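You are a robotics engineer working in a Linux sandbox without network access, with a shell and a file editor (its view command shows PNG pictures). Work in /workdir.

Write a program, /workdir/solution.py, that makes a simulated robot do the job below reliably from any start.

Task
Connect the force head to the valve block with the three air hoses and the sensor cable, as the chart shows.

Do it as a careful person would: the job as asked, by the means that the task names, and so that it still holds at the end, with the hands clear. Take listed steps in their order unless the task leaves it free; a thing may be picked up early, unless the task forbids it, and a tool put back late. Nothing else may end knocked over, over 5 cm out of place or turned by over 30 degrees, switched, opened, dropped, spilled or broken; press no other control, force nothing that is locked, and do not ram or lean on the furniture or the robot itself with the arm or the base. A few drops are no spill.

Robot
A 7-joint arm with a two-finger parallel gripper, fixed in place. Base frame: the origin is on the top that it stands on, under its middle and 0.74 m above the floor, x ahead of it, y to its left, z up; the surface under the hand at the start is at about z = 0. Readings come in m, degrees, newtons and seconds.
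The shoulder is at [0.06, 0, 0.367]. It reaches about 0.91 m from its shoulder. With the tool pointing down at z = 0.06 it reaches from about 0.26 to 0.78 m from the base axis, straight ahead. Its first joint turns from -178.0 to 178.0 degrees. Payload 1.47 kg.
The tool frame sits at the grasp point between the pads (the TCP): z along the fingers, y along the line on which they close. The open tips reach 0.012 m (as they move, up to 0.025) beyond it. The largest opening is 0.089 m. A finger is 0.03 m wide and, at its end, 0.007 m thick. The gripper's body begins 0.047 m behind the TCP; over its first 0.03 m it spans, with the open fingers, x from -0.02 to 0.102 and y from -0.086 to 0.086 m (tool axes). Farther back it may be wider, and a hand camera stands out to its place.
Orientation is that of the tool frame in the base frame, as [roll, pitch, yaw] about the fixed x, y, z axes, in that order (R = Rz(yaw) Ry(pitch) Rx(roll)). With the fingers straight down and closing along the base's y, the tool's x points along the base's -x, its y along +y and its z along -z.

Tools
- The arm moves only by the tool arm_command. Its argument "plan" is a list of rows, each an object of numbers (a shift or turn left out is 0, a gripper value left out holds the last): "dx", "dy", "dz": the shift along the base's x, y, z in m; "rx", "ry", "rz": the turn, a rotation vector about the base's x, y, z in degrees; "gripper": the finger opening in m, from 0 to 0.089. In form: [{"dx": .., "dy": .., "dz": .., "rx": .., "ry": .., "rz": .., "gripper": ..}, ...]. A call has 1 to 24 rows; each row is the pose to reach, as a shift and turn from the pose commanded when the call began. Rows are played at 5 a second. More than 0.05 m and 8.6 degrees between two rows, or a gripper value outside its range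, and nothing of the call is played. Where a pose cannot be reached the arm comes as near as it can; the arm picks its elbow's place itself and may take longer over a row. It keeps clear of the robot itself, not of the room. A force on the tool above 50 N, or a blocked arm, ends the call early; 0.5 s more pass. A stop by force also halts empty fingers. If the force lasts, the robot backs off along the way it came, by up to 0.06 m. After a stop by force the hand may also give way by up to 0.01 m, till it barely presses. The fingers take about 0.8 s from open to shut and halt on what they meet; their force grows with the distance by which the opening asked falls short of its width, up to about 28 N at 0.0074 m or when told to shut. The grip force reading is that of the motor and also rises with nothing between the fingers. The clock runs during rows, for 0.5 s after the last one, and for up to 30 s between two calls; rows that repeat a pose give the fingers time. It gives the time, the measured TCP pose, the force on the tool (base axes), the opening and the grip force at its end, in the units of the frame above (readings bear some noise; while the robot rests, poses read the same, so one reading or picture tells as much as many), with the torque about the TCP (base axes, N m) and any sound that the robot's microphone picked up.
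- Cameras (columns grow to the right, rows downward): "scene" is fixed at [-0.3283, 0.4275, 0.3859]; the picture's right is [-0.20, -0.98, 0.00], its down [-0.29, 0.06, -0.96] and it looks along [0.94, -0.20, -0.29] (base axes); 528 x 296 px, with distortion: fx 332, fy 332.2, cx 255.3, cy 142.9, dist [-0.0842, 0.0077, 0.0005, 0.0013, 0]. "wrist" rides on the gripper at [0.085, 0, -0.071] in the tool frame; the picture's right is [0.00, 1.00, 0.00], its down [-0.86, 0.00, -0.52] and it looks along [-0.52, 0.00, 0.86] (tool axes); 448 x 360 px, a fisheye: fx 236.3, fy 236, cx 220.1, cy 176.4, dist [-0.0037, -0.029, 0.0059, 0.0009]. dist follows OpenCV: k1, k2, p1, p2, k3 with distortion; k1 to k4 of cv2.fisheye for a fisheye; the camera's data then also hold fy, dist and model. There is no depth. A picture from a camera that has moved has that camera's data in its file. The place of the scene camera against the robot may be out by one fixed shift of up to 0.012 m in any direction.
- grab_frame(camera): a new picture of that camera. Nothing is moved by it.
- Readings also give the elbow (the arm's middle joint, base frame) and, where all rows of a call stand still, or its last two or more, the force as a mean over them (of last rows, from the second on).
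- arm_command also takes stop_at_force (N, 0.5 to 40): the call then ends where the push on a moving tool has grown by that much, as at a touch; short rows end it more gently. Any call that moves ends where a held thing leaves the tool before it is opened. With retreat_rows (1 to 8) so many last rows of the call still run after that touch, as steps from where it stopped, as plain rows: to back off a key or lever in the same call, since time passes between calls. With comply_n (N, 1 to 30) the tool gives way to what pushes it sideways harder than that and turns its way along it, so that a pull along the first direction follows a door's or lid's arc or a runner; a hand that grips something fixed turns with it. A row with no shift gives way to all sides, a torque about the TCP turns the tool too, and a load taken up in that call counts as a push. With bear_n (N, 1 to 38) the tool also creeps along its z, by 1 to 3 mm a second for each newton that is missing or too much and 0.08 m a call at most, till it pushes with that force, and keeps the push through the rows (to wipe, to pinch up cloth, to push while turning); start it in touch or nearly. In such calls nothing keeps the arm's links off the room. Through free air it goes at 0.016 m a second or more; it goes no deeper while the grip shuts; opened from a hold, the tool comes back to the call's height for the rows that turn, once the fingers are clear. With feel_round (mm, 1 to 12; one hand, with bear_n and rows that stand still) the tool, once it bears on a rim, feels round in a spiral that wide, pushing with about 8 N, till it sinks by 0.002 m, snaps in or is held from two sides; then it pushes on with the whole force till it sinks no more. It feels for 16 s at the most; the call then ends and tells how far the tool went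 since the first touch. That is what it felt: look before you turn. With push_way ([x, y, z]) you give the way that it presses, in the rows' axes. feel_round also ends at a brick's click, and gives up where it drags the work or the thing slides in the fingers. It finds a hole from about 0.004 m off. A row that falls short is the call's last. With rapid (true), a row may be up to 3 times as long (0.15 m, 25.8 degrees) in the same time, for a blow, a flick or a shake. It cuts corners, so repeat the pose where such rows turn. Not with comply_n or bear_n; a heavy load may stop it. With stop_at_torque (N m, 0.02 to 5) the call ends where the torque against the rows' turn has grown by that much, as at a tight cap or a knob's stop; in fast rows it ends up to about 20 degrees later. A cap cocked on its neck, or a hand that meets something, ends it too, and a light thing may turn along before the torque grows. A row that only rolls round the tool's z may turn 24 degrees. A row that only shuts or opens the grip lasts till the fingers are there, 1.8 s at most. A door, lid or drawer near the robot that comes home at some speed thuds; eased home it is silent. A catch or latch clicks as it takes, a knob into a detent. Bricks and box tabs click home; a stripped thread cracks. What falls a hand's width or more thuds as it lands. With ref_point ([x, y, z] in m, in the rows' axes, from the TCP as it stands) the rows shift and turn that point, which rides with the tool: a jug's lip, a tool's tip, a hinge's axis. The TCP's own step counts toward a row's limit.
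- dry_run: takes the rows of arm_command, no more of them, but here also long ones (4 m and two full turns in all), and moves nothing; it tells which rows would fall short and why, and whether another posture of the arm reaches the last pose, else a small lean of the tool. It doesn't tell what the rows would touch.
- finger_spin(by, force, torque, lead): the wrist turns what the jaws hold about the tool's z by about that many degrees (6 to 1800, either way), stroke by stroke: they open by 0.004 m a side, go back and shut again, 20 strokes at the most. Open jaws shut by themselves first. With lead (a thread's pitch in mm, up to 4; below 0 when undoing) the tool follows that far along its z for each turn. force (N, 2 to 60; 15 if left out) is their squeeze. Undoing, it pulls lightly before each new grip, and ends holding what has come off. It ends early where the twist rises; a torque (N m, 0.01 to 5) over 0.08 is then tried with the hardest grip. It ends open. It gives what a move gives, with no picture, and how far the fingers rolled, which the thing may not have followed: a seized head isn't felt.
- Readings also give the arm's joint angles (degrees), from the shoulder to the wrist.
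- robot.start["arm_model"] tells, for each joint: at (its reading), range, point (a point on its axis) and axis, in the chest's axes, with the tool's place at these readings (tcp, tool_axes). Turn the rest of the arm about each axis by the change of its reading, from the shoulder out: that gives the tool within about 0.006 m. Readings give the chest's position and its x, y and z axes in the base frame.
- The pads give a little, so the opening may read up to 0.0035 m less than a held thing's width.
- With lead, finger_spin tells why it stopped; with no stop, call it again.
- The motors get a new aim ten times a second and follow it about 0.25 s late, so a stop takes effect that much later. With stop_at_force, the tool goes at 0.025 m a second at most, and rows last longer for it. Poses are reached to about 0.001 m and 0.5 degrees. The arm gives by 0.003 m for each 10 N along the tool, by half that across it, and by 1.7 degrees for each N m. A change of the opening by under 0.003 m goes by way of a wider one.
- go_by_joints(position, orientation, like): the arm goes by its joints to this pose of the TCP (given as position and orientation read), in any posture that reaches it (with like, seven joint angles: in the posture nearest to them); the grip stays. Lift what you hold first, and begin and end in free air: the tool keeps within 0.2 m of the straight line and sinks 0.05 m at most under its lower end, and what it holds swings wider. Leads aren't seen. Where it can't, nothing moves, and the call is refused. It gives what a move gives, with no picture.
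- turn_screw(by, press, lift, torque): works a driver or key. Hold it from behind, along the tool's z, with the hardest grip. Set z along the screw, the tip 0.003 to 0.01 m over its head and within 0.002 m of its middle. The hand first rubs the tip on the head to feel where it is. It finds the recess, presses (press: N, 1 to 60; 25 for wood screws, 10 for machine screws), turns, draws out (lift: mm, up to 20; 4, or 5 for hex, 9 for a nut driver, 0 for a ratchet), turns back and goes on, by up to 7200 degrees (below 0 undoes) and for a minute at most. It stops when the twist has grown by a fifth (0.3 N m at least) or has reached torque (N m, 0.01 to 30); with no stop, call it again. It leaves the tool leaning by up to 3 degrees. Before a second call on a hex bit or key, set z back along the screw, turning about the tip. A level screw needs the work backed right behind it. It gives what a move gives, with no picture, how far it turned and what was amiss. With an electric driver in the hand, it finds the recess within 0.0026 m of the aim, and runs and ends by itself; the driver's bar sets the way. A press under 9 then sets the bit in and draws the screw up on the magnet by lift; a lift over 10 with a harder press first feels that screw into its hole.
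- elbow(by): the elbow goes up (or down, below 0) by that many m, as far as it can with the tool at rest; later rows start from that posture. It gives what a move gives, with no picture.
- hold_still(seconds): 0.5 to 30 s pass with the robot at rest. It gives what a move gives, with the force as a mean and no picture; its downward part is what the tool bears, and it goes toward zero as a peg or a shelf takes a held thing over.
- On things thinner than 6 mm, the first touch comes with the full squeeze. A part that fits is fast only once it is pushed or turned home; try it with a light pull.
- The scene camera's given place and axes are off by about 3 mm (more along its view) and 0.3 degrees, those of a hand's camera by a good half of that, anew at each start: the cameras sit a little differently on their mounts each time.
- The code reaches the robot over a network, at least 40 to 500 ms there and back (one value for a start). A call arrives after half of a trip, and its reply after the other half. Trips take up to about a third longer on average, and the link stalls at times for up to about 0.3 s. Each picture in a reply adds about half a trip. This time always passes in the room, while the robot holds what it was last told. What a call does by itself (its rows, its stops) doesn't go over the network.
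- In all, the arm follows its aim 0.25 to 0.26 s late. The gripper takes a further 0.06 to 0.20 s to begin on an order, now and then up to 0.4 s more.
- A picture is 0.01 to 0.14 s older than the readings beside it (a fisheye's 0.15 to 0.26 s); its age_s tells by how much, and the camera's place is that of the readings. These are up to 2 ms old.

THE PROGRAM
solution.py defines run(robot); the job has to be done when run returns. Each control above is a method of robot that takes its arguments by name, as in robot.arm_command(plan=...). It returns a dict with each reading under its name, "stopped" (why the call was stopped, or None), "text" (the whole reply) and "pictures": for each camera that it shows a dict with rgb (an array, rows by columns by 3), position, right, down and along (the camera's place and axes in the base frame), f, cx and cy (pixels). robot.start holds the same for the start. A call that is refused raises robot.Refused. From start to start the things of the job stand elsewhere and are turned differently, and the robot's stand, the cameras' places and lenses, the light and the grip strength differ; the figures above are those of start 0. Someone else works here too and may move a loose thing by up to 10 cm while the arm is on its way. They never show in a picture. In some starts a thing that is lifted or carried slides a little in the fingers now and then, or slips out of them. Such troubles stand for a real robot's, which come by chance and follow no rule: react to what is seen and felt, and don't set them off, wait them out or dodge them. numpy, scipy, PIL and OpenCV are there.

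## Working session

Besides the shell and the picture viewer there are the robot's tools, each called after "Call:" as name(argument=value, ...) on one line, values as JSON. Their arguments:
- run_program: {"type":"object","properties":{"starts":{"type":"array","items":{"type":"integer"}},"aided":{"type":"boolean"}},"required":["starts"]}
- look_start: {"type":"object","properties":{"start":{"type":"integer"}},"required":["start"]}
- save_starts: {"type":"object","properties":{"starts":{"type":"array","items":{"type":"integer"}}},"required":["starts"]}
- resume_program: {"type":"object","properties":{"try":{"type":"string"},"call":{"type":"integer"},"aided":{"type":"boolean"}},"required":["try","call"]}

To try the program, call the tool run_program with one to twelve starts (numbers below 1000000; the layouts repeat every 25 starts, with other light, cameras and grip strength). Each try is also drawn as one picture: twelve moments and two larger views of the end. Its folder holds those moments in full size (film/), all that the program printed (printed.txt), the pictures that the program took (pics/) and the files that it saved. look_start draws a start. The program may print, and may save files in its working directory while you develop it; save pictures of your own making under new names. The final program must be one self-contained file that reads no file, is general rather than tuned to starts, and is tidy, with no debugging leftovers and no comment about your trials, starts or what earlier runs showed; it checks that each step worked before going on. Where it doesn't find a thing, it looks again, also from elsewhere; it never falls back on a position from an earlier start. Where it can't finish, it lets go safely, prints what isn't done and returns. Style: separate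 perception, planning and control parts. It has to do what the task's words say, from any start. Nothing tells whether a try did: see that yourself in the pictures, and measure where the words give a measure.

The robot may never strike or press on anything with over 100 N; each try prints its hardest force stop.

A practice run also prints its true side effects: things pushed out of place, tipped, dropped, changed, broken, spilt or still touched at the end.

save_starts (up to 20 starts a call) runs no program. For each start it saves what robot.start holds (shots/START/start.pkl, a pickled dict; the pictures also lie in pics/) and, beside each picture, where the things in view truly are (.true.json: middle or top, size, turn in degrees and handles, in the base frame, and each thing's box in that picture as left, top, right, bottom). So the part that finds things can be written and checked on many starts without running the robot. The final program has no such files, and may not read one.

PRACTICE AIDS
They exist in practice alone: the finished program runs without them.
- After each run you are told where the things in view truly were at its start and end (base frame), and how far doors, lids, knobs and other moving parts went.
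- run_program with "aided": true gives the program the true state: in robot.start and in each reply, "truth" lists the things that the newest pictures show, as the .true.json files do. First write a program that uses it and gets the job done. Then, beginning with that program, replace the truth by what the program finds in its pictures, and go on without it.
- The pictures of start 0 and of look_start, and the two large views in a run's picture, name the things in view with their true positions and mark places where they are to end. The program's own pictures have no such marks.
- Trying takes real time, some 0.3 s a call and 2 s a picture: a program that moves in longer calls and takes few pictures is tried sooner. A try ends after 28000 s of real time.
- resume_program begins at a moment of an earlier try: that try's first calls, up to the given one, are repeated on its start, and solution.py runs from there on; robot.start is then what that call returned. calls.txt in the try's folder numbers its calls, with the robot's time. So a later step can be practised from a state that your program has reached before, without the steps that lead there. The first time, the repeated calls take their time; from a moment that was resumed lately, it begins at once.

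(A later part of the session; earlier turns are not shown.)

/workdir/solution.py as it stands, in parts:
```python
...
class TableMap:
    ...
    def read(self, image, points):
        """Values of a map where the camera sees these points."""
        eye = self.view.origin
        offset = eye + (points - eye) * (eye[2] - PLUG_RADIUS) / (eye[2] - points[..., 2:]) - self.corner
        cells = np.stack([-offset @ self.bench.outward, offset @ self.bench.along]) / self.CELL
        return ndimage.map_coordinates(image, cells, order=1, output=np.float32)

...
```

Call:
run_program(starts=[823,5014,5015,5000,5038,5004,4,5029,5008,718,5034,1])

```text
start 823: the program ran to its end; ended at 12 s after 4 calls; force stops 0; side effects: none; picture: runs/056_start823/film.png
truly, at the start (base frame, m): red air hose middle [0.403, 0.367, 0.004]; red coupling middle [0.661, 0.365, 0.007], turned 86.0 degrees; red coupling middle [0.145, 0.368, 0.007], turned 85.0 degrees; blue air hose middle [0.547, 0.218, 0.004]; blue coupling middle [0.303, 0.299, 0.007], turned 63.0 degrees; yellow sensor cable middle [0.47, 0.204, 0.003]; yellow connector middle [0.723, 0.154, 0.007], turned 76.0 degrees; yellow connector middle [0.217, 0.255, 0.007], turned 78.0 degrees; black air hose middle [0.581, 0.274, 0.005]; black coupling middle [0.83, 0.301, 0.007], turned 76.0 degrees; black coupling middle [0.368, 0.147, 0.008], turned -132.0 degrees
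truly, at the end (base frame, m): red air hose middle [0.403, 0.367, 0.004]; red coupling middle [0.661, 0.365, 0.007], turned 86.0 degrees; red coupling middle [0.145, 0.368, 0.007], turned 85.0 degrees; blue air hose middle [0.547, 0.218, 0.004]; blue coupling middle [0.798, 0.169, 0.007], turned 83.0 degrees; blue coupling middle [0.303, 0.299, 0.007], turned 63.0 degrees; yellow sensor cable middle [0.47, 0.204, 0.003]; yellow connector middle [0.723, 0.154, 0.007], turned 76.0 degrees; yellow connector middle [0.217, 0.255, 0.007], turned 78.0 degrees; black air hose middle [0.581, 0.274, 0.005]; black coupling middle [0.83, 0.301, 0.007], turned 76.0 degrees; black coupling middle [0.368, 0.147, 0.008], turned -132.0 degrees
start -360.0 [-72.5, -39.0, 42.2, 137.6, 25.9, 75.0, 135.5]
moved [8.2, -12.3, 29.6, 112.7, 5.9, 78.2, -69.2] [0.0374, 0.0236, 0.6617]
unfolded [41.2, -10.6, 0.0, 113.0, 0.0, 77.5, -63.9] [0.3796, 0.28, 0.4198] 10.5
elbow [41.0, -10.6, 0.1, 113.0, 0.1, 77.5, -63.9] [0.0603, -0.0011, 0.6648] chest axes: [[1.0, 0.0, 0.0], [0.0, 1.0, 0.0], [0.0, 0.0, 1.0]]

start 5014: the program ran to its end; ended at 14 s after 5 calls; force stops 0; side effects: none; picture: runs/056_start5014/film.png
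truly, at the start (base frame, m): red air hose middle [0.398, 0.332, 0.004]; red coupling middle [0.654, 0.37, 0.007], turned 95.0 degrees; red coupling middle [0.143, 0.294, 0.007], turned 94.0 degrees; blue air hose middle [0.353, 0.191, 0.005]; blue coupling middle [0.606, 0.142, 0.008], turned 164.0 degrees; blue coupling middle [0.097, 0.229, 0.007], turned 72.0 degrees; yellow sensor cable middle [0.563, 0.166, 0.003]; yellow connector middle [0.821, 0.182, 0.007], turned 94.0 degrees; yellow connector middle [0.306, 0.147, 0.007], turned 94.0 degrees; black air hose middle [0.556, 0.282, 0.004]; black coupling middle [0.814, 0.277, 0.007], turned 85.0 degrees; black coupling middle [0.298, 0.286, 0.007], turned 85.0 degrees
truly, at the end (base frame, m): red air hose middle [0.398, 0.332, 0.004]; red coupling middle [0.654, 0.37, 0.007], turned 95.0 degrees; red coupling middle [0.143, 0.294, 0.007], turned 94.0 degrees; blue air hose middle [0.353, 0.191, 0.005]; blue coupling middle [0.606, 0.142, 0.008], turned 164.0 degrees; blue coupling middle [0.097, 0.229, 0.007], turned 72.0 degrees; yellow sensor cable middle [0.563, 0.166, 0.003]; yellow connector middle [0.821, 0.182, 0.007], turned 94.0 degrees; yellow connector middle [0.306, 0.147, 0.007], turned 94.0 degrees; black air hose middle [0.556, 0.282, 0.004]; black coupling middle [0.814, 0.277, 0.007], turned 85.0 degrees; black coupling middle [0.298, 0.286, 0.007], turned 85.0 degrees
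start -359.7005236032947 [-124.3, -50.9, 77.9, 108.8, 49.5, 87.5, 123.4]
moved [-24.5, -21.1, 55.4, 112.5, 17.4, 80.4, -79.0] [0.0078, 0.0734, 0.6539]
elbow [-18.5, -18.5, 51.3, 112.7, 14.4, 79.5, -76.4] [0.0125, 0.0586, 0.6549] chest axes: [[1.0, 0.0, 0.0], [0.0, 1.0, 0.0], [0.0, 0.0, 1.0]]
unfolded [41.5, -10.5, -0.3, 113.0, 0.0, 77.6, -64.0] [0.38, 0.2801, 0.42] 12.7
elbow [41.4, -10.6, -0.2, 112.9, 0.1, 77.6, -64.0] [0.0599, 0.0004, 0.6643] chest axes: [[1.0, 0.0, 0.0], [0.0, 1.0, 0.0], [0.0, 0.0, 1.0]]

start 5015: the program ran to its end; ended at 14 s after 4 calls; force stops 0; side effects: none; picture: runs/056_start5015/film.png
truly, at the start (base frame, m): red air hose middle [0.404, 0.309, 0.004]; red coupling middle [0.654, 0.37, 0.007], turned 102.0 degrees; red coupling middle [0.153, 0.248, 0.007], turned 101.0 degrees; blue air hose middle [0.556, 0.263, 0.007]; blue coupling middle [0.806, 0.311, 0.007], turned 79.0 degrees; blue coupling middle [0.32, 0.162, 0.008], turned -151.0 degrees; yellow sensor cable middle [0.58, 0.265, 0.003]; yellow connector middle [0.836, 0.251, 0.007], turned 87.0 degrees; yellow connector middle [0.325, 0.248, 0.007], turned 103.0 degrees; black air hose middle [0.567, 0.219, 0.004]; black coupling middle [0.825, 0.223, 0.007], turned 88.0 degrees; black coupling middle [0.31, 0.23, 0.007], turned 80.0 degrees
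truly, at the end (base frame, m): red air hose middle [0.404, 0.309, 0.004]; red coupling middle [0.654, 0.37, 0.007], turned 102.0 degrees; red coupling middle [0.153, 0.248, 0.007], turned 101.0 degrees; blue air hose middle [0.556, 0.263, 0.007]; blue coupling middle [0.806, 0.311, 0.007], turned 79.0 degrees; blue coupling middle [0.32, 0.162, 0.008], turned -151.0 degrees; yellow sensor cable middle [0.58, 0.265, 0.003]; yellow connector middle [0.836, 0.251, 0.007], turned 87.0 degrees; yellow connector middle [0.325, 0.248, 0.007], turned 103.0 degrees; black air hose middle [0.567, 0.219, 0.004]; black coupling middle [0.825, 0.223, 0.007], turned 88.0 degrees; black coupling middle [0.31, 0.23, 0.007], turned 80.0 degrees
start -359.9 [83.0, 59.1, -111.9, 126.6, 52.9, 87.2, 131.1]
moved [153.0, 22.0, -122.7, 112.0, 18.4, 80.8, -79.9] [0.0058, 0.0775, 0.6486]
unfolded [42.1, -10.5, -0.8, 113.0, -0.2, 77.6, -64.0] [0.38, 0.2798, 0.4197] 13.0
elbow [42.1, -10.5, -0.8, 113.0, -0.2, 77.6, -63.5] [0.0585, -0.0014, 0.6645] chest axes: [[1.0, 0.0, 0.0], [0.0, 1.0, 0.0], [0.0, 0.0, 1.0]]

start 5000: the program ran to its end; ended at 9 s after 4 calls; force stops 0; side effects: none; picture: runs/056_start5000/film.png
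truly, at the start (base frame, m): red air hose middle [0.57, 0.325, 0.004]; red coupling middle [0.828, 0.304, 0.007], turned 82.0 degrees; red coupling middle [0.313, 0.345, 0.007], turned 81.0 degrees; blue air hose middle [0.453, 0.208, 0.005]; blue coupling middle [0.705, 0.161, 0.007], turned 84.0 degrees; blue coupling middle [0.206, 0.279, 0.007], turned 75.0 degrees; yellow sensor cable middle [0.565, 0.246, 0.004]; yellow connector middle [0.823, 0.248, 0.007], turned 88.0 degrees; yellow connector middle [0.307, 0.239, 0.008], turned -176.0 degrees; black air hose middle [0.421, 0.212, 0.004]; black coupling middle [0.677, 0.227, 0.007], turned 84.0 degrees; black coupling middle [0.164, 0.195, 0.007], turned 84.0 degrees
truly, at the end (base frame, m): red air hose middle [0.57, 0.325, 0.004]; red coupling middle [0.828, 0.304, 0.007], turned 82.0 degrees; red coupling middle [0.313, 0.345, 0.007], turned 81.0 degrees; blue air hose middle [0.453, 0.208, 0.005]; blue coupling middle [0.705, 0.161, 0.007], turned 84.0 degrees; blue coupling middle [0.206, 0.279, 0.007], turned 75.0 degrees; yellow sensor cable middle [0.565, 0.246, 0.004]; yellow connector middle [0.823, 0.248, 0.007], turned 88.0 degrees; yellow connector middle [0.307, 0.239, 0.008], turned -176.0 degrees; black air hose middle [0.421, 0.212, 0.004]; black coupling middle [0.677, 0.227, 0.007], turned 84.0 degrees; black coupling middle [0.164, 0.195, 0.007], turned 84.0 degrees
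start 0.0 [-82.7, 36.6, 100.5, 118.6, -37.8, 73.2, -147.0]
moved [-90.8, 14.9, 137.7, 112.7, -10.2, 78.7, -55.0] [0.093, -0.0391, 0.6605]
elbow [-90.8, 15.0, 137.6, 112.8, -10.2, 78.6, -55.2] [0.0957, -0.0365, 0.6609] chest axes: [[1.0, 0.0, 0.0], [0.0, 1.0, 0.0], [0.0, 0.0, 1.0]]
unfolded [41.5, -10.6, -0.4, 113.0, 0.0, 77.6, -63.7] [0.3798, 0.2796, 0.4194] 8.0
elbow [41.5, -10.5, -0.3, 113.0, 0.1, 77.6, -63.6] [0.0591, 0.0016, 0.6657] chest axes: [[1.0, 0.0, 0.0], [0.0, 1.0, 0.0], [0.0, 0.0, 1.0]]

start 5038: the program ran to its end; ended at 13 s after 5 calls; force stops 0; side effects: none; picture: runs/056_start5038/film.png
truly, at the start (base frame, m): red air hose middle [0.404, 0.287, 0.006]; red coupling middle [0.655, 0.345, 0.007], turned 84.0 degrees; red coupling middle [0.159, 0.206, 0.008], turned -158.0 degrees; blue air hose middle [0.395, 0.278, 0.005]; blue coupling middle [0.623, 0.372, 0.008], turned -55.0 degrees; blue coupling middle [0.146, 0.292, 0.007], turned 74.0 degrees; yellow sensor cable middle [0.581, 0.151, 0.003]; yellow connector middle [0.836, 0.12, 0.007], turned 86.0 degrees; yellow connector middle [0.326, 0.181, 0.007], turned 88.0 degrees; black air hose middle [0.492, 0.155, 0.005]; black coupling middle [0.745, 0.191, 0.007], turned 114.0 degrees; black coupling middle [0.235, 0.161, 0.007], turned 76.0 degrees
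truly, at the end (base frame, m): red air hose middle [0.404, 0.287, 0.006]; red coupling middle [0.655, 0.345, 0.007], turned 84.0 degrees; red coupling middle [0.159, 0.206, 0.008], turned -158.0 degrees; blue air hose middle [0.395, 0.278, 0.005]; blue coupling middle [0.623, 0.372, 0.008], turned -55.0 degrees; blue coupling middle [0.146, 0.292, 0.007], turned 74.0 degrees; yellow sensor cable middle [0.581, 0.151, 0.003]; yellow connector middle [0.836, 0.12, 0.007], turned 86.0 degrees; yellow connector middle [0.326, 0.181, 0.007], turned 88.0 degrees; black air hose middle [0.492, 0.155, 0.005]; black coupling middle [0.745, 0.191, 0.007], turned 114.0 degrees; black coupling middle [0.235, 0.161, 0.007], turned 76.0 degrees
start -359.9 [-103.7, -46.0, 62.5, 119.2, 39.7, 87.2, 127.1]
moved [-15.7, -17.4, 49.4, 112.7, 13.3, 79.1, -75.3] [0.0176, 0.054, 0.6589]
elbow [2.2, -13.3, 34.8, 113.0, 7.6, 78.0, -70.3] [0.0334, 0.0289, 0.6618] chest axes: [[1.0, 0.0, 0.0], [0.0, 1.0, 0.0], [0.0, 0.0, 1.0]]
unfolded [41.6, -10.6, -0.4, 113.0, -0.2, 77.5, -63.7] [0.3804, 0.2796, 0.4199] 11.8
elbow [41.5, -10.6, -0.3, 113.1, -0.1, 77.5, -63.7] [0.0563, -0.0007, 0.6651] chest axes: [[1.0, 0.0, 0.0], [0.0, 1.0, 0.0], [0.0, 0.0, 1.0]]

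start 5004: the program ran to its end; ended at 12 s after 4 calls; force stops 0; side effects: none; picture: runs/056_start5004/film.png
truly, at the start (base frame, m): red air hose middle [0.415, 0.362, 0.004]; red coupling middle [0.672, 0.353, 0.007], turned 84.0 degrees; red coupling middle [0.157, 0.371, 0.007], turned 84.0 degrees; blue air hose middle [0.567, 0.208, 0.005]; blue coupling middle [0.822, 0.244, 0.007], turned 96.0 degrees; blue coupling middle [0.313, 0.161, 0.008], turned -168.0 degrees; yellow sensor cable middle [0.385, 0.191, 0.003]; yellow connector middle [0.637, 0.135, 0.007], turned 77.0 degrees; yellow connector middle [0.134, 0.247, 0.007], turned 81.0 degrees; black air hose middle [0.489, 0.233, 0.004]; black coupling middle [0.746, 0.255, 0.007], turned 88.0 degrees; black coupling middle [0.232, 0.207, 0.008], turned -173.0 degrees
truly, at the end (base frame, m): red air hose middle [0.415, 0.362, 0.004]; red coupling middle [0.672, 0.353, 0.007], turned 84.0 degrees; red coupling middle [0.157, 0.371, 0.007], turned 84.0 degrees; blue air hose middle [0.567, 0.208, 0.005]; blue coupling middle [0.822, 0.244, 0.007], turned 96.0 degrees; blue coupling middle [0.313, 0.161, 0.008], turned -168.0 degrees; yellow sensor cable middle [0.385, 0.191, 0.003]; yellow connector middle [0.637, 0.135, 0.007], turned 77.0 degrees; yellow connector middle [0.134, 0.247, 0.007], turned 81.0 degrees; black air hose middle [0.489, 0.233, 0.004]; black coupling middle [0.746, 0.255, 0.007], turned 88.0 degrees; black coupling middle [0.232, 0.207, 0.008], turned -173.0 degrees
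start -359.9 [-98.4, -53.1, 65.6, 123.9, 46.8, 86.5, 130.8]
moved [-15.2, -17.3, 48.7, 112.7, 13.3, 79.0, -75.3] [0.0184, 0.0544, 0.658]
unfolded [42.2, -10.5, -1.0, 113.0, 0.1, 77.5, -63.8] [0.3802, 0.2801, 0.4197] 11.0
elbow [42.0, -10.6, -0.9, 113.0, 0.1, 77.5, -63.9] [0.0577, -0.0027, 0.6647] chest axes: [[1.0, 0.0, 0.0], [0.0, 1.0, 0.0], [0.0, 0.0, 1.0]]

start 4: the program ran to its end; ended at 7 s after 4 calls; force stops 0; side effects: none; picture: runs/056_start4/film.png
truly, at the start (base frame, m): red air hose middle [0.415, 0.362, 0.004]; red coupling middle [0.672, 0.353, 0.007], turned 84.0 degrees; red coupling middle [0.157, 0.371, 0.007], turned 84.0 degrees; blue air hose middle [0.567, 0.208, 0.005]; blue coupling middle [0.313, 0.161, 0.008], turned -168.0 degrees; yellow sensor cable middle [0.385, 0.191, 0.003]; yellow connector middle [0.134, 0.247, 0.007], turned 81.0 degrees; black air hose middle [0.489, 0.233, 0.004]; black coupling middle [0.232, 0.207, 0.008], turned -173.0 degrees
truly, at the end (base frame, m): red air hose middle [0.415, 0.362, 0.004]; red coupling middle [0.672, 0.353, 0.007], turned 84.0 degrees; red coupling middle [0.157, 0.371, 0.007], turned 84.0 degrees; blue air hose middle [0.567, 0.208, 0.005]; blue coupling middle [0.822, 0.244, 0.007], turned 96.0 degrees; blue coupling middle [0.313, 0.161, 0.008], turned -168.0 degrees; yellow sensor cable middle [0.385, 0.191, 0.003]; yellow connector middle [0.637, 0.135, 0.007], turned 77.0 degrees; yellow connector middle [0.134, 0.247, 0.007], turned 81.0 degrees; black air hose middle [0.489, 0.233, 0.004]; black coupling middle [0.746, 0.255, 0.007], turned 88.0 degrees; black coupling middle [0.232, 0.207, 0.008], turned -173.0 degrees
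start 0.0 [74.8, -59.0, -56.0, 135.4, -45.3, 88.3, -140.9]
moved [79.5, -12.8, -34.0, 112.7, -7.4, 78.0, -57.3] [0.0846, -0.0272, 0.6613]
elbow [79.4, -13.0, -34.2, 113.0, -7.3, 77.8, -57.5] [0.0846, -0.029, 0.6619] chest axes: [[1.0, 0.0, 0.0], [0.0, 1.0, 0.0], [0.0, 0.0, 1.0]]
unfolded [42.4, -10.6, -1.1, 113.1, -0.2, 77.5, -63.7] [0.3797, 0.2797, 0.4191] 5.7
elbow [42.5, -10.6, -1.2, 113.1, -0.2, 77.5, -63.6] [0.0586, -0.0027, 0.6669] chest axes: [[1.0, 0.0, 0.0], [0.0, 1.0, 0.0], [0.0, 0.0, 1.0]]

start 5029: the program ran to its end; ended at 7 s after 4 calls; force stops 0; side effects: none; picture: runs/056_start5029/film.png
truly, at the start (base frame, m): red air hose middle [0.415, 0.362, 0.004]; red coupling middle [0.672, 0.353, 0.007], turned 84.0 degrees; red coupling middle [0.157, 0.371, 0.007], turned 84.0 degrees; blue air hose middle [0.567, 0.208, 0.005]; blue coupling middle [0.822, 0.244, 0.007], turned 96.0 degrees; blue coupling middle [0.313, 0.161, 0.008], turned -168.0 degrees; yellow sensor cable middle [0.385, 0.191, 0.003]; yellow connector middle [0.637, 0.135, 0.007], turned 77.0 degrees; yellow connector middle [0.134, 0.247, 0.007], turned 81.0 degrees; black air hose middle [0.489, 0.233, 0.004]; black coupling middle [0.746, 0.255, 0.007], turned 88.0 degrees; black coupling middle [0.232, 0.207, 0.008], turned -173.0 degrees
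truly, at the end (base frame, m): red air hose middle [0.415, 0.362, 0.004]; red coupling middle [0.672, 0.353, 0.007], turned 84.0 degrees; red coupling middle [0.157, 0.371, 0.007], turned 84.0 degrees; blue air hose middle [0.567, 0.208, 0.005]; blue coupling middle [0.822, 0.244, 0.007], turned 96.0 degrees; blue coupling middle [0.313, 0.161, 0.008], turned -168.0 degrees; yellow sensor cable middle [0.385, 0.191, 0.003]; yellow connector middle [0.637, 0.135, 0.007], turned 77.0 degrees; yellow connector middle [0.134, 0.247, 0.007], turned 81.0 degrees; black air hose middle [0.489, 0.233, 0.004]; black coupling middle [0.746, 0.255, 0.007], turned 88.0 degrees; black coupling middle [0.232, 0.207, 0.008], turned -173.0 degrees
start 0.0 [94.5, -35.4, -64.5, 126.8, -33.1, 73.2, -134.6]
moved [86.2, -14.3, -39.6, 112.9, -9.6, 78.6, -55.6] [0.0939, -0.0358, 0.6597]
elbow [86.3, -14.4, -39.7, 113.0, -9.6, 78.5, -55.8] [0.0939, -0.0358, 0.6597] chest axes: [[1.0, 0.0, 0.0], [0.0, 1.0, 0.0], [0.0, 0.0, 1.0]]
unfolded [41.9, -10.5, -0.5, 112.9, -0.3, 77.6, -63.6] [0.3801, 0.2802, 0.4196] 5.9
elbow [42.0, -10.5, -0.6, 113.0, -0.4, 77.6, -63.6] [0.0611, -0.0024, 0.664] chest axes: [[1.0, 0.0, 0.0], [0.0, 1.0, 0.0], [0.0, 0.0, 1.0]]

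start 5008: the program ran to its end; ended at 6 s after 4 calls; force stops 0; side effects: none; picture: runs/056_start5008/film.png
truly, at the start (base frame, m): red air hose middle [0.365, 0.435, 0.004]; red coupling middle [0.571, 0.59, 0.007], turned 123.0 degrees; red coupling middle [0.159, 0.28, 0.007], turned 123.0 degrees; blue air hose middle [0.399, 0.383, 0.004]; blue coupling middle [0.613, 0.527, 0.008], turned 42.0 degrees; blue coupling middle [0.187, 0.236, 0.007], turned 115.0 degrees; yellow sensor cable middle [0.415, 0.263, 0.003]; yellow connector middle [0.552, 0.481, 0.013], turned 106.0 degrees; yellow connector middle [0.28, 0.043, 0.007], turned 146.0 degrees; black air hose middle [0.45, 0.296, 0.005]; black coupling middle [0.635, 0.476, 0.007], turned 124.0 degrees; black coupling middle [0.267, 0.115, 0.007], turned 140.0 degrees
truly, at the end (base frame, m): red air hose middle [0.365, 0.435, 0.004]; red coupling middle [0.571, 0.59, 0.007], turned 123.0 degrees; red coupling middle [0.159, 0.28, 0.007], turned 123.0 degrees; blue air hose middle [0.399, 0.383, 0.004]; blue coupling middle [0.613, 0.527, 0.008], turned 42.0 degrees; blue coupling middle [0.187, 0.236, 0.007], turned 115.0 degrees; yellow sensor cable middle [0.415, 0.263, 0.003]; yellow connector middle [0.552, 0.481, 0.013], turned 106.0 degrees; yellow connector middle [0.28, 0.043, 0.007], turned 146.0 degrees; black air hose middle [0.45, 0.296, 0.005]; black coupling middle [0.635, 0.476, 0.007], turned 124.0 degrees; black coupling middle [0.267, 0.115, 0.007], turned 140.0 degrees
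start 0.0 [76.1, -23.2, 6.4, 127.0, 2.6, 76.1, -98.6]
moved [49.7, -10.5, -7.8, 112.9, -1.4, 77.5, -62.4] [0.0666, -0.0051, 0.6657]
elbow [49.8, -10.6, -7.7, 113.0, -1.5, 77.5, -62.4] [0.063, -0.0088, 0.6649] chest axes: [[1.0, 0.0, 0.0], [0.0, 1.0, 0.0], [0.0, 0.0, 1.0]]
unfolded [42.9, -10.6, -1.5, 113.0, -0.3, 77.5, -63.4] [0.3801, 0.2801, 0.4197] 4.7
elbow [43.0, -10.6, -1.6, 113.0, -0.3, 77.5, -63.4] [0.0586, -0.0033, 0.6667] chest axes: [[1.0, 0.0, 0.0], [0.0, 1.0, 0.0], [0.0, 0.0, 1.0]]

start 718: the program ran to its end; ended at 11 s after 4 calls; force stops 0; side effects: none; picture: runs/056_start718/film.png
truly, at the start (base frame, m): red air hose middle [0.4, 0.282, 0.005]; red coupling middle [0.654, 0.24, 0.008], turned 171.0 degrees; red coupling middle [0.144, 0.318, 0.007], turned 77.0 degrees; blue air hose middle [0.441, 0.333, 0.004]; blue coupling middle [0.698, 0.308, 0.007], turned 81.0 degrees; blue coupling middle [0.184, 0.357, 0.007], turned 80.0 degrees; yellow sensor cable middle [0.581, 0.238, 0.006]; yellow connector middle [0.821, 0.251, 0.007], turned 81.0 degrees; black air hose middle [0.427, 0.185, 0.004]; black coupling middle [0.681, 0.143, 0.007], turned 73.0 degrees; black coupling middle [0.172, 0.229, 0.007], turned 74.0 degrees
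truly, at the end (base frame, m): red air hose middle [0.4, 0.282, 0.005]; red coupling middle [0.654, 0.24, 0.008], turned 171.0 degrees; red coupling middle [0.144, 0.318, 0.007], turned 77.0 degrees; blue air hose middle [0.441, 0.333, 0.004]; blue coupling middle [0.698, 0.308, 0.007], turned 81.0 degrees; blue coupling middle [0.184, 0.357, 0.007], turned 80.0 degrees; yellow sensor cable middle [0.581, 0.238, 0.006]; yellow connector middle [0.821, 0.251, 0.007], turned 81.0 degrees; yellow connector middle [0.443, 0.082, 0.012], turned -7.0 degrees; black air hose middle [0.427, 0.185, 0.004]; black coupling middle [0.681, 0.143, 0.007], turned 73.0 degrees; black coupling middle [0.172, 0.229, 0.007], turned 74.0 degrees
start -360.0 [-45.3, -18.0, 26.7, 120.0, 8.2, 76.3, 158.3]
moved [20.0, -11.3, 19.1, 113.1, 3.7, 77.4, -67.2] [0.0473, 0.0092, 0.6656]
unfolded [41.7, -10.6, -0.4, 113.1, -0.1, 77.5, -63.6] [0.3797, 0.2805, 0.4197] 10.0
elbow [41.5, -10.6, -0.3, 113.1, 0.0, 77.5, -63.6] [0.06, -0.0011, 0.6672] chest axes: [[1.0, 0.0, 0.0], [0.0, 1.0, 0.0], [0.0, 0.0, 1.0]]

start 5034: the program ran to its end; ended at 14 s after 5 calls; force stops 0; side effects: none; picture: runs/056_start5034/film.png
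truly, at the start (base frame, m): red air hose middle [0.544, 0.314, 0.004]; red coupling middle [0.801, 0.295, 0.007], turned 82.0 degrees; red coupling middle [0.288, 0.346, 0.007], turned 76.0 degrees; blue air hose middle [0.474, 0.328, 0.005]; blue coupling middle [0.731, 0.339, 0.007], turned 81.0 degrees; blue coupling middle [0.216, 0.312, 0.007], turned 82.0 degrees; yellow sensor cable middle [0.577, 0.189, 0.003]; yellow connector middle [0.831, 0.233, 0.007], turned 98.0 degrees; yellow connector middle [0.323, 0.146, 0.007], turned 98.0 degrees; black air hose middle [0.419, 0.2, 0.004]; black coupling middle [0.677, 0.217, 0.007], turned 89.0 degrees; black coupling middle [0.162, 0.183, 0.007], turned 89.0 degrees
truly, at the end (base frame, m): red air hose middle [0.544, 0.314, 0.004]; red coupling middle [0.801, 0.295, 0.007], turned 82.0 degrees; red coupling middle [0.288, 0.346, 0.007], turned 76.0 degrees; blue air hose middle [0.474, 0.328, 0.005]; blue coupling middle [0.731, 0.339, 0.007], turned 81.0 degrees; blue coupling middle [0.216, 0.312, 0.007], turned 82.0 degrees; yellow sensor cable middle [0.577, 0.189, 0.003]; yellow connector middle [0.831, 0.233, 0.007], turned 98.0 degrees; yellow connector middle [0.323, 0.146, 0.007], turned 98.0 degrees; black air hose middle [0.419, 0.2, 0.004]; black coupling middle [0.677, 0.217, 0.007], turned 89.0 degrees; black coupling middle [0.162, 0.183, 0.007], turned 89.0 degrees
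start -359.9 [-96.8, -53.0, 70.4, 128.8, 49.8, 80.3, 131.2]
moved [-14.7, -16.9, 48.6, 112.7, 12.7, 79.0, -75.0] [0.0182, 0.0489, 0.6562]
elbow [2.9, -13.0, 34.1, 113.0, 7.4, 78.0, -70.2] [0.0337, 0.0263, 0.6623] chest axes: [[1.0, 0.0, 0.0], [0.0, 1.0, 0.0], [0.0, 0.0, 1.0]]
unfolded [41.4, -10.5, -0.2, 112.9, -0.2, 77.6, -63.7] [0.3802, 0.2797, 0.4198] 13.1
elbow [41.3, -10.6, -0.1, 113.0, -0.1, 77.6, -63.7] [0.0552, -0.0017, 0.6639] chest axes: [[1.0, 0.0, 0.0], [0.0, 1.0, 0.0], [0.0, 0.0, 1.0]]

start 1: the program ran to its end; ended at 6 s after 3 calls; force stops 0; side effects: none; picture: runs/056_start1/film.png
truly, at the start (base frame, m): red air hose middle [0.466, 0.37, 0.004]; red coupling middle [0.724, 0.383, 0.007], turned 89.0 degrees; red coupling middle [0.208, 0.358, 0.007], turned 88.0 degrees; blue air hose middle [0.447, 0.301, 0.004]; blue coupling middle [0.705, 0.308, 0.007], turned 88.0 degrees; blue coupling middle [0.189, 0.293, 0.007], turned 87.0 degrees; yellow sensor cable middle [0.558, 0.234, 0.003]; yellow connector middle [0.815, 0.216, 0.007], turned 84.0 degrees; yellow connector middle [0.301, 0.252, 0.007], turned 84.0 degrees; black air hose middle [0.412, 0.183, 0.004]; black coupling middle [0.668, 0.213, 0.007], turned 92.0 degrees; black coupling middle [0.156, 0.153, 0.007], turned 92.0 degrees
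truly, at the end (base frame, m): red air hose middle [0.466, 0.37, 0.004]; red coupling middle [0.724, 0.383, 0.007], turned 89.0 degrees; red coupling middle [0.208, 0.358, 0.007], turned 88.0 degrees; blue air hose middle [0.447, 0.301, 0.004]; blue coupling middle [0.705, 0.308, 0.007], turned 88.0 degrees; blue coupling middle [0.189, 0.293, 0.007], turned 87.0 degrees; yellow sensor cable middle [0.558, 0.234, 0.003]; yellow connector middle [0.815, 0.216, 0.007], turned 84.0 degrees; yellow connector middle [0.301, 0.252, 0.007], turned 84.0 degrees; black air hose middle [0.412, 0.183, 0.004]; black coupling middle [0.668, 0.213, 0.007], turned 92.0 degrees; black coupling middle [0.156, 0.153, 0.007], turned 92.0 degrees
start 0.0 [68.9, -26.5, -62.6, 131.6, -26.2, 63.8, -158.9]
moved [64.6, -11.0, -20.9, 112.4, -4.1, 78.1, -60.1] [0.0749, -0.0146, 0.6632]
unfolded [42.4, -10.4, -1.2, 112.8, -0.3, 77.7, -63.8] [0.3806, 0.2795, 0.42] 4.7
elbow [42.6, -10.4, -1.3, 112.8, -0.3, 77.7, -63.7] [0.0616, -0.0009, 0.665] chest axes: [[1.0, 0.0, 0.0], [0.0, 1.0, 0.0], [0.0, 0.0, 1.0]]
```

```bash
cd /workdir && cat dev/final.sh && sh dev/final.sh && cp -r src src_v14 && wc -l solution.py && tail -n 80 solution.py && python -c "import ast;ast.parse(open('solution.py').read())" && grep -n "LOG\|open(\|pickle" solution.py | head
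```

```text
cd /workdir && cat src/*.py | grep -v 'LOG(' > solution.py && python -c "import solution" && wc -l solution.py
1947 solution.py
1947 solution.py

    def let_go(self):
        """Put back what the hand still holds, open it and lift it clear."""
        arm, origin = self.arm, self.taken_from
        if origin and arm.width > 0.001:
            clear = out_front(self.bench, arm.pose)
            if not arm.creep(clear, *carry_route(self.bench, clear, origin), origin.raised_to(CARRY_HEIGHT),
                             force=10, row_shift=0.02):
                self._set_down(origin)
        self.taken_from = None
        if arm.pose.position[2] < 0.14:
            arm.grip(min(max(arm.width, PLUG_OPENING), WIDE_OPEN))
            clear = off_the_face(self.bench, arm.pose)
            try:
                arm.move(clear, clear.raised_to(0.16), row_shift=0.02)
            except Trouble:
                arm.creep(arm.pose.raised_to(0.16).shifted(0.03 * self.bench.outward), force=15)

    # ---- The whole job -----------------------------------------------------

    def _stand_offs(self, ports):
        """How far these ports' plugs stand proud; those that no view shows there are left out."""
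        found = {}
        for side, block in zip((-1, 1), self.bench.blocks):
            for pose in inspection_poses(block):
                if unseen := [port for port in ports if port.side == side and port not in found]:
                    view = self._look_from(pose)
                    found.update({port: proud for port in unseen if (proud := stand_off(view, port)) is not None})
        return found

    def inspect(self, ports):
        """Look at these ports: push home the plugs that are loose or stand proud, and forget those that are gone.

        A plug that stays silent under all the pushes is taken to be home if it looks so.
        """
        for station in (GRIP_STATION, BOOT_STATION, BOOT_STATION, None):
            found = self._stand_offs(ports)
            self.bench.filled -= set(ports) - set(found)
            self.loose &= self.bench.filled if station else self.bench.filled - set(ports)
            self.loose |= {port for port in found if found[port] > 0.0016}
            ports = [port for port in found if port in self.loose]
            for port in ports if station else []:
                self._try(port, self._reseat, port, found[port], station)

    def undone(self):
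        return [port for port in self.ports if port not in self.bench.filled or port in self.loose]

    def connect_all(self):
        """All near ends go in first, so that no lead can be pushed off the table afterward."""
        stages = (lambda: self.fill_block(-1), lambda: self.fill_block(1),
                  lambda: self.inspect(list(self.bench.filled)))
        overview = table_poses(self.bench, 0)[1]
        for _ in range(self.ROUNDS):
            for stage in stages:
                try:
                    stage()
                except (Trouble, self.robot.Refused) as trouble:
                    print(f"Trouble on the way: {trouble}.")
                    self.let_go()
                    self.arm.unfold(overview)
            if not self.undone():
                break
        self.arm.move(self.arm.pose.raised_to(TRAVEL_HEIGHT), overview)


def run(robot):
    job = Job(robot)
    try:
        job.survey()
        job.connect_all()
    except (Trouble, robot.Refused) as trouble:
        print(f"Stopped: {trouble}.")
        if job.bench:
            job.let_go()
    if not job.ports:
        print("Not done: no lead is connected.")
    elif job.undone():
        print("Not done:", "; ".join(map(str, job.undone())))
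    else:
        print("Done: all four leads are connected as the chart shows.")
```

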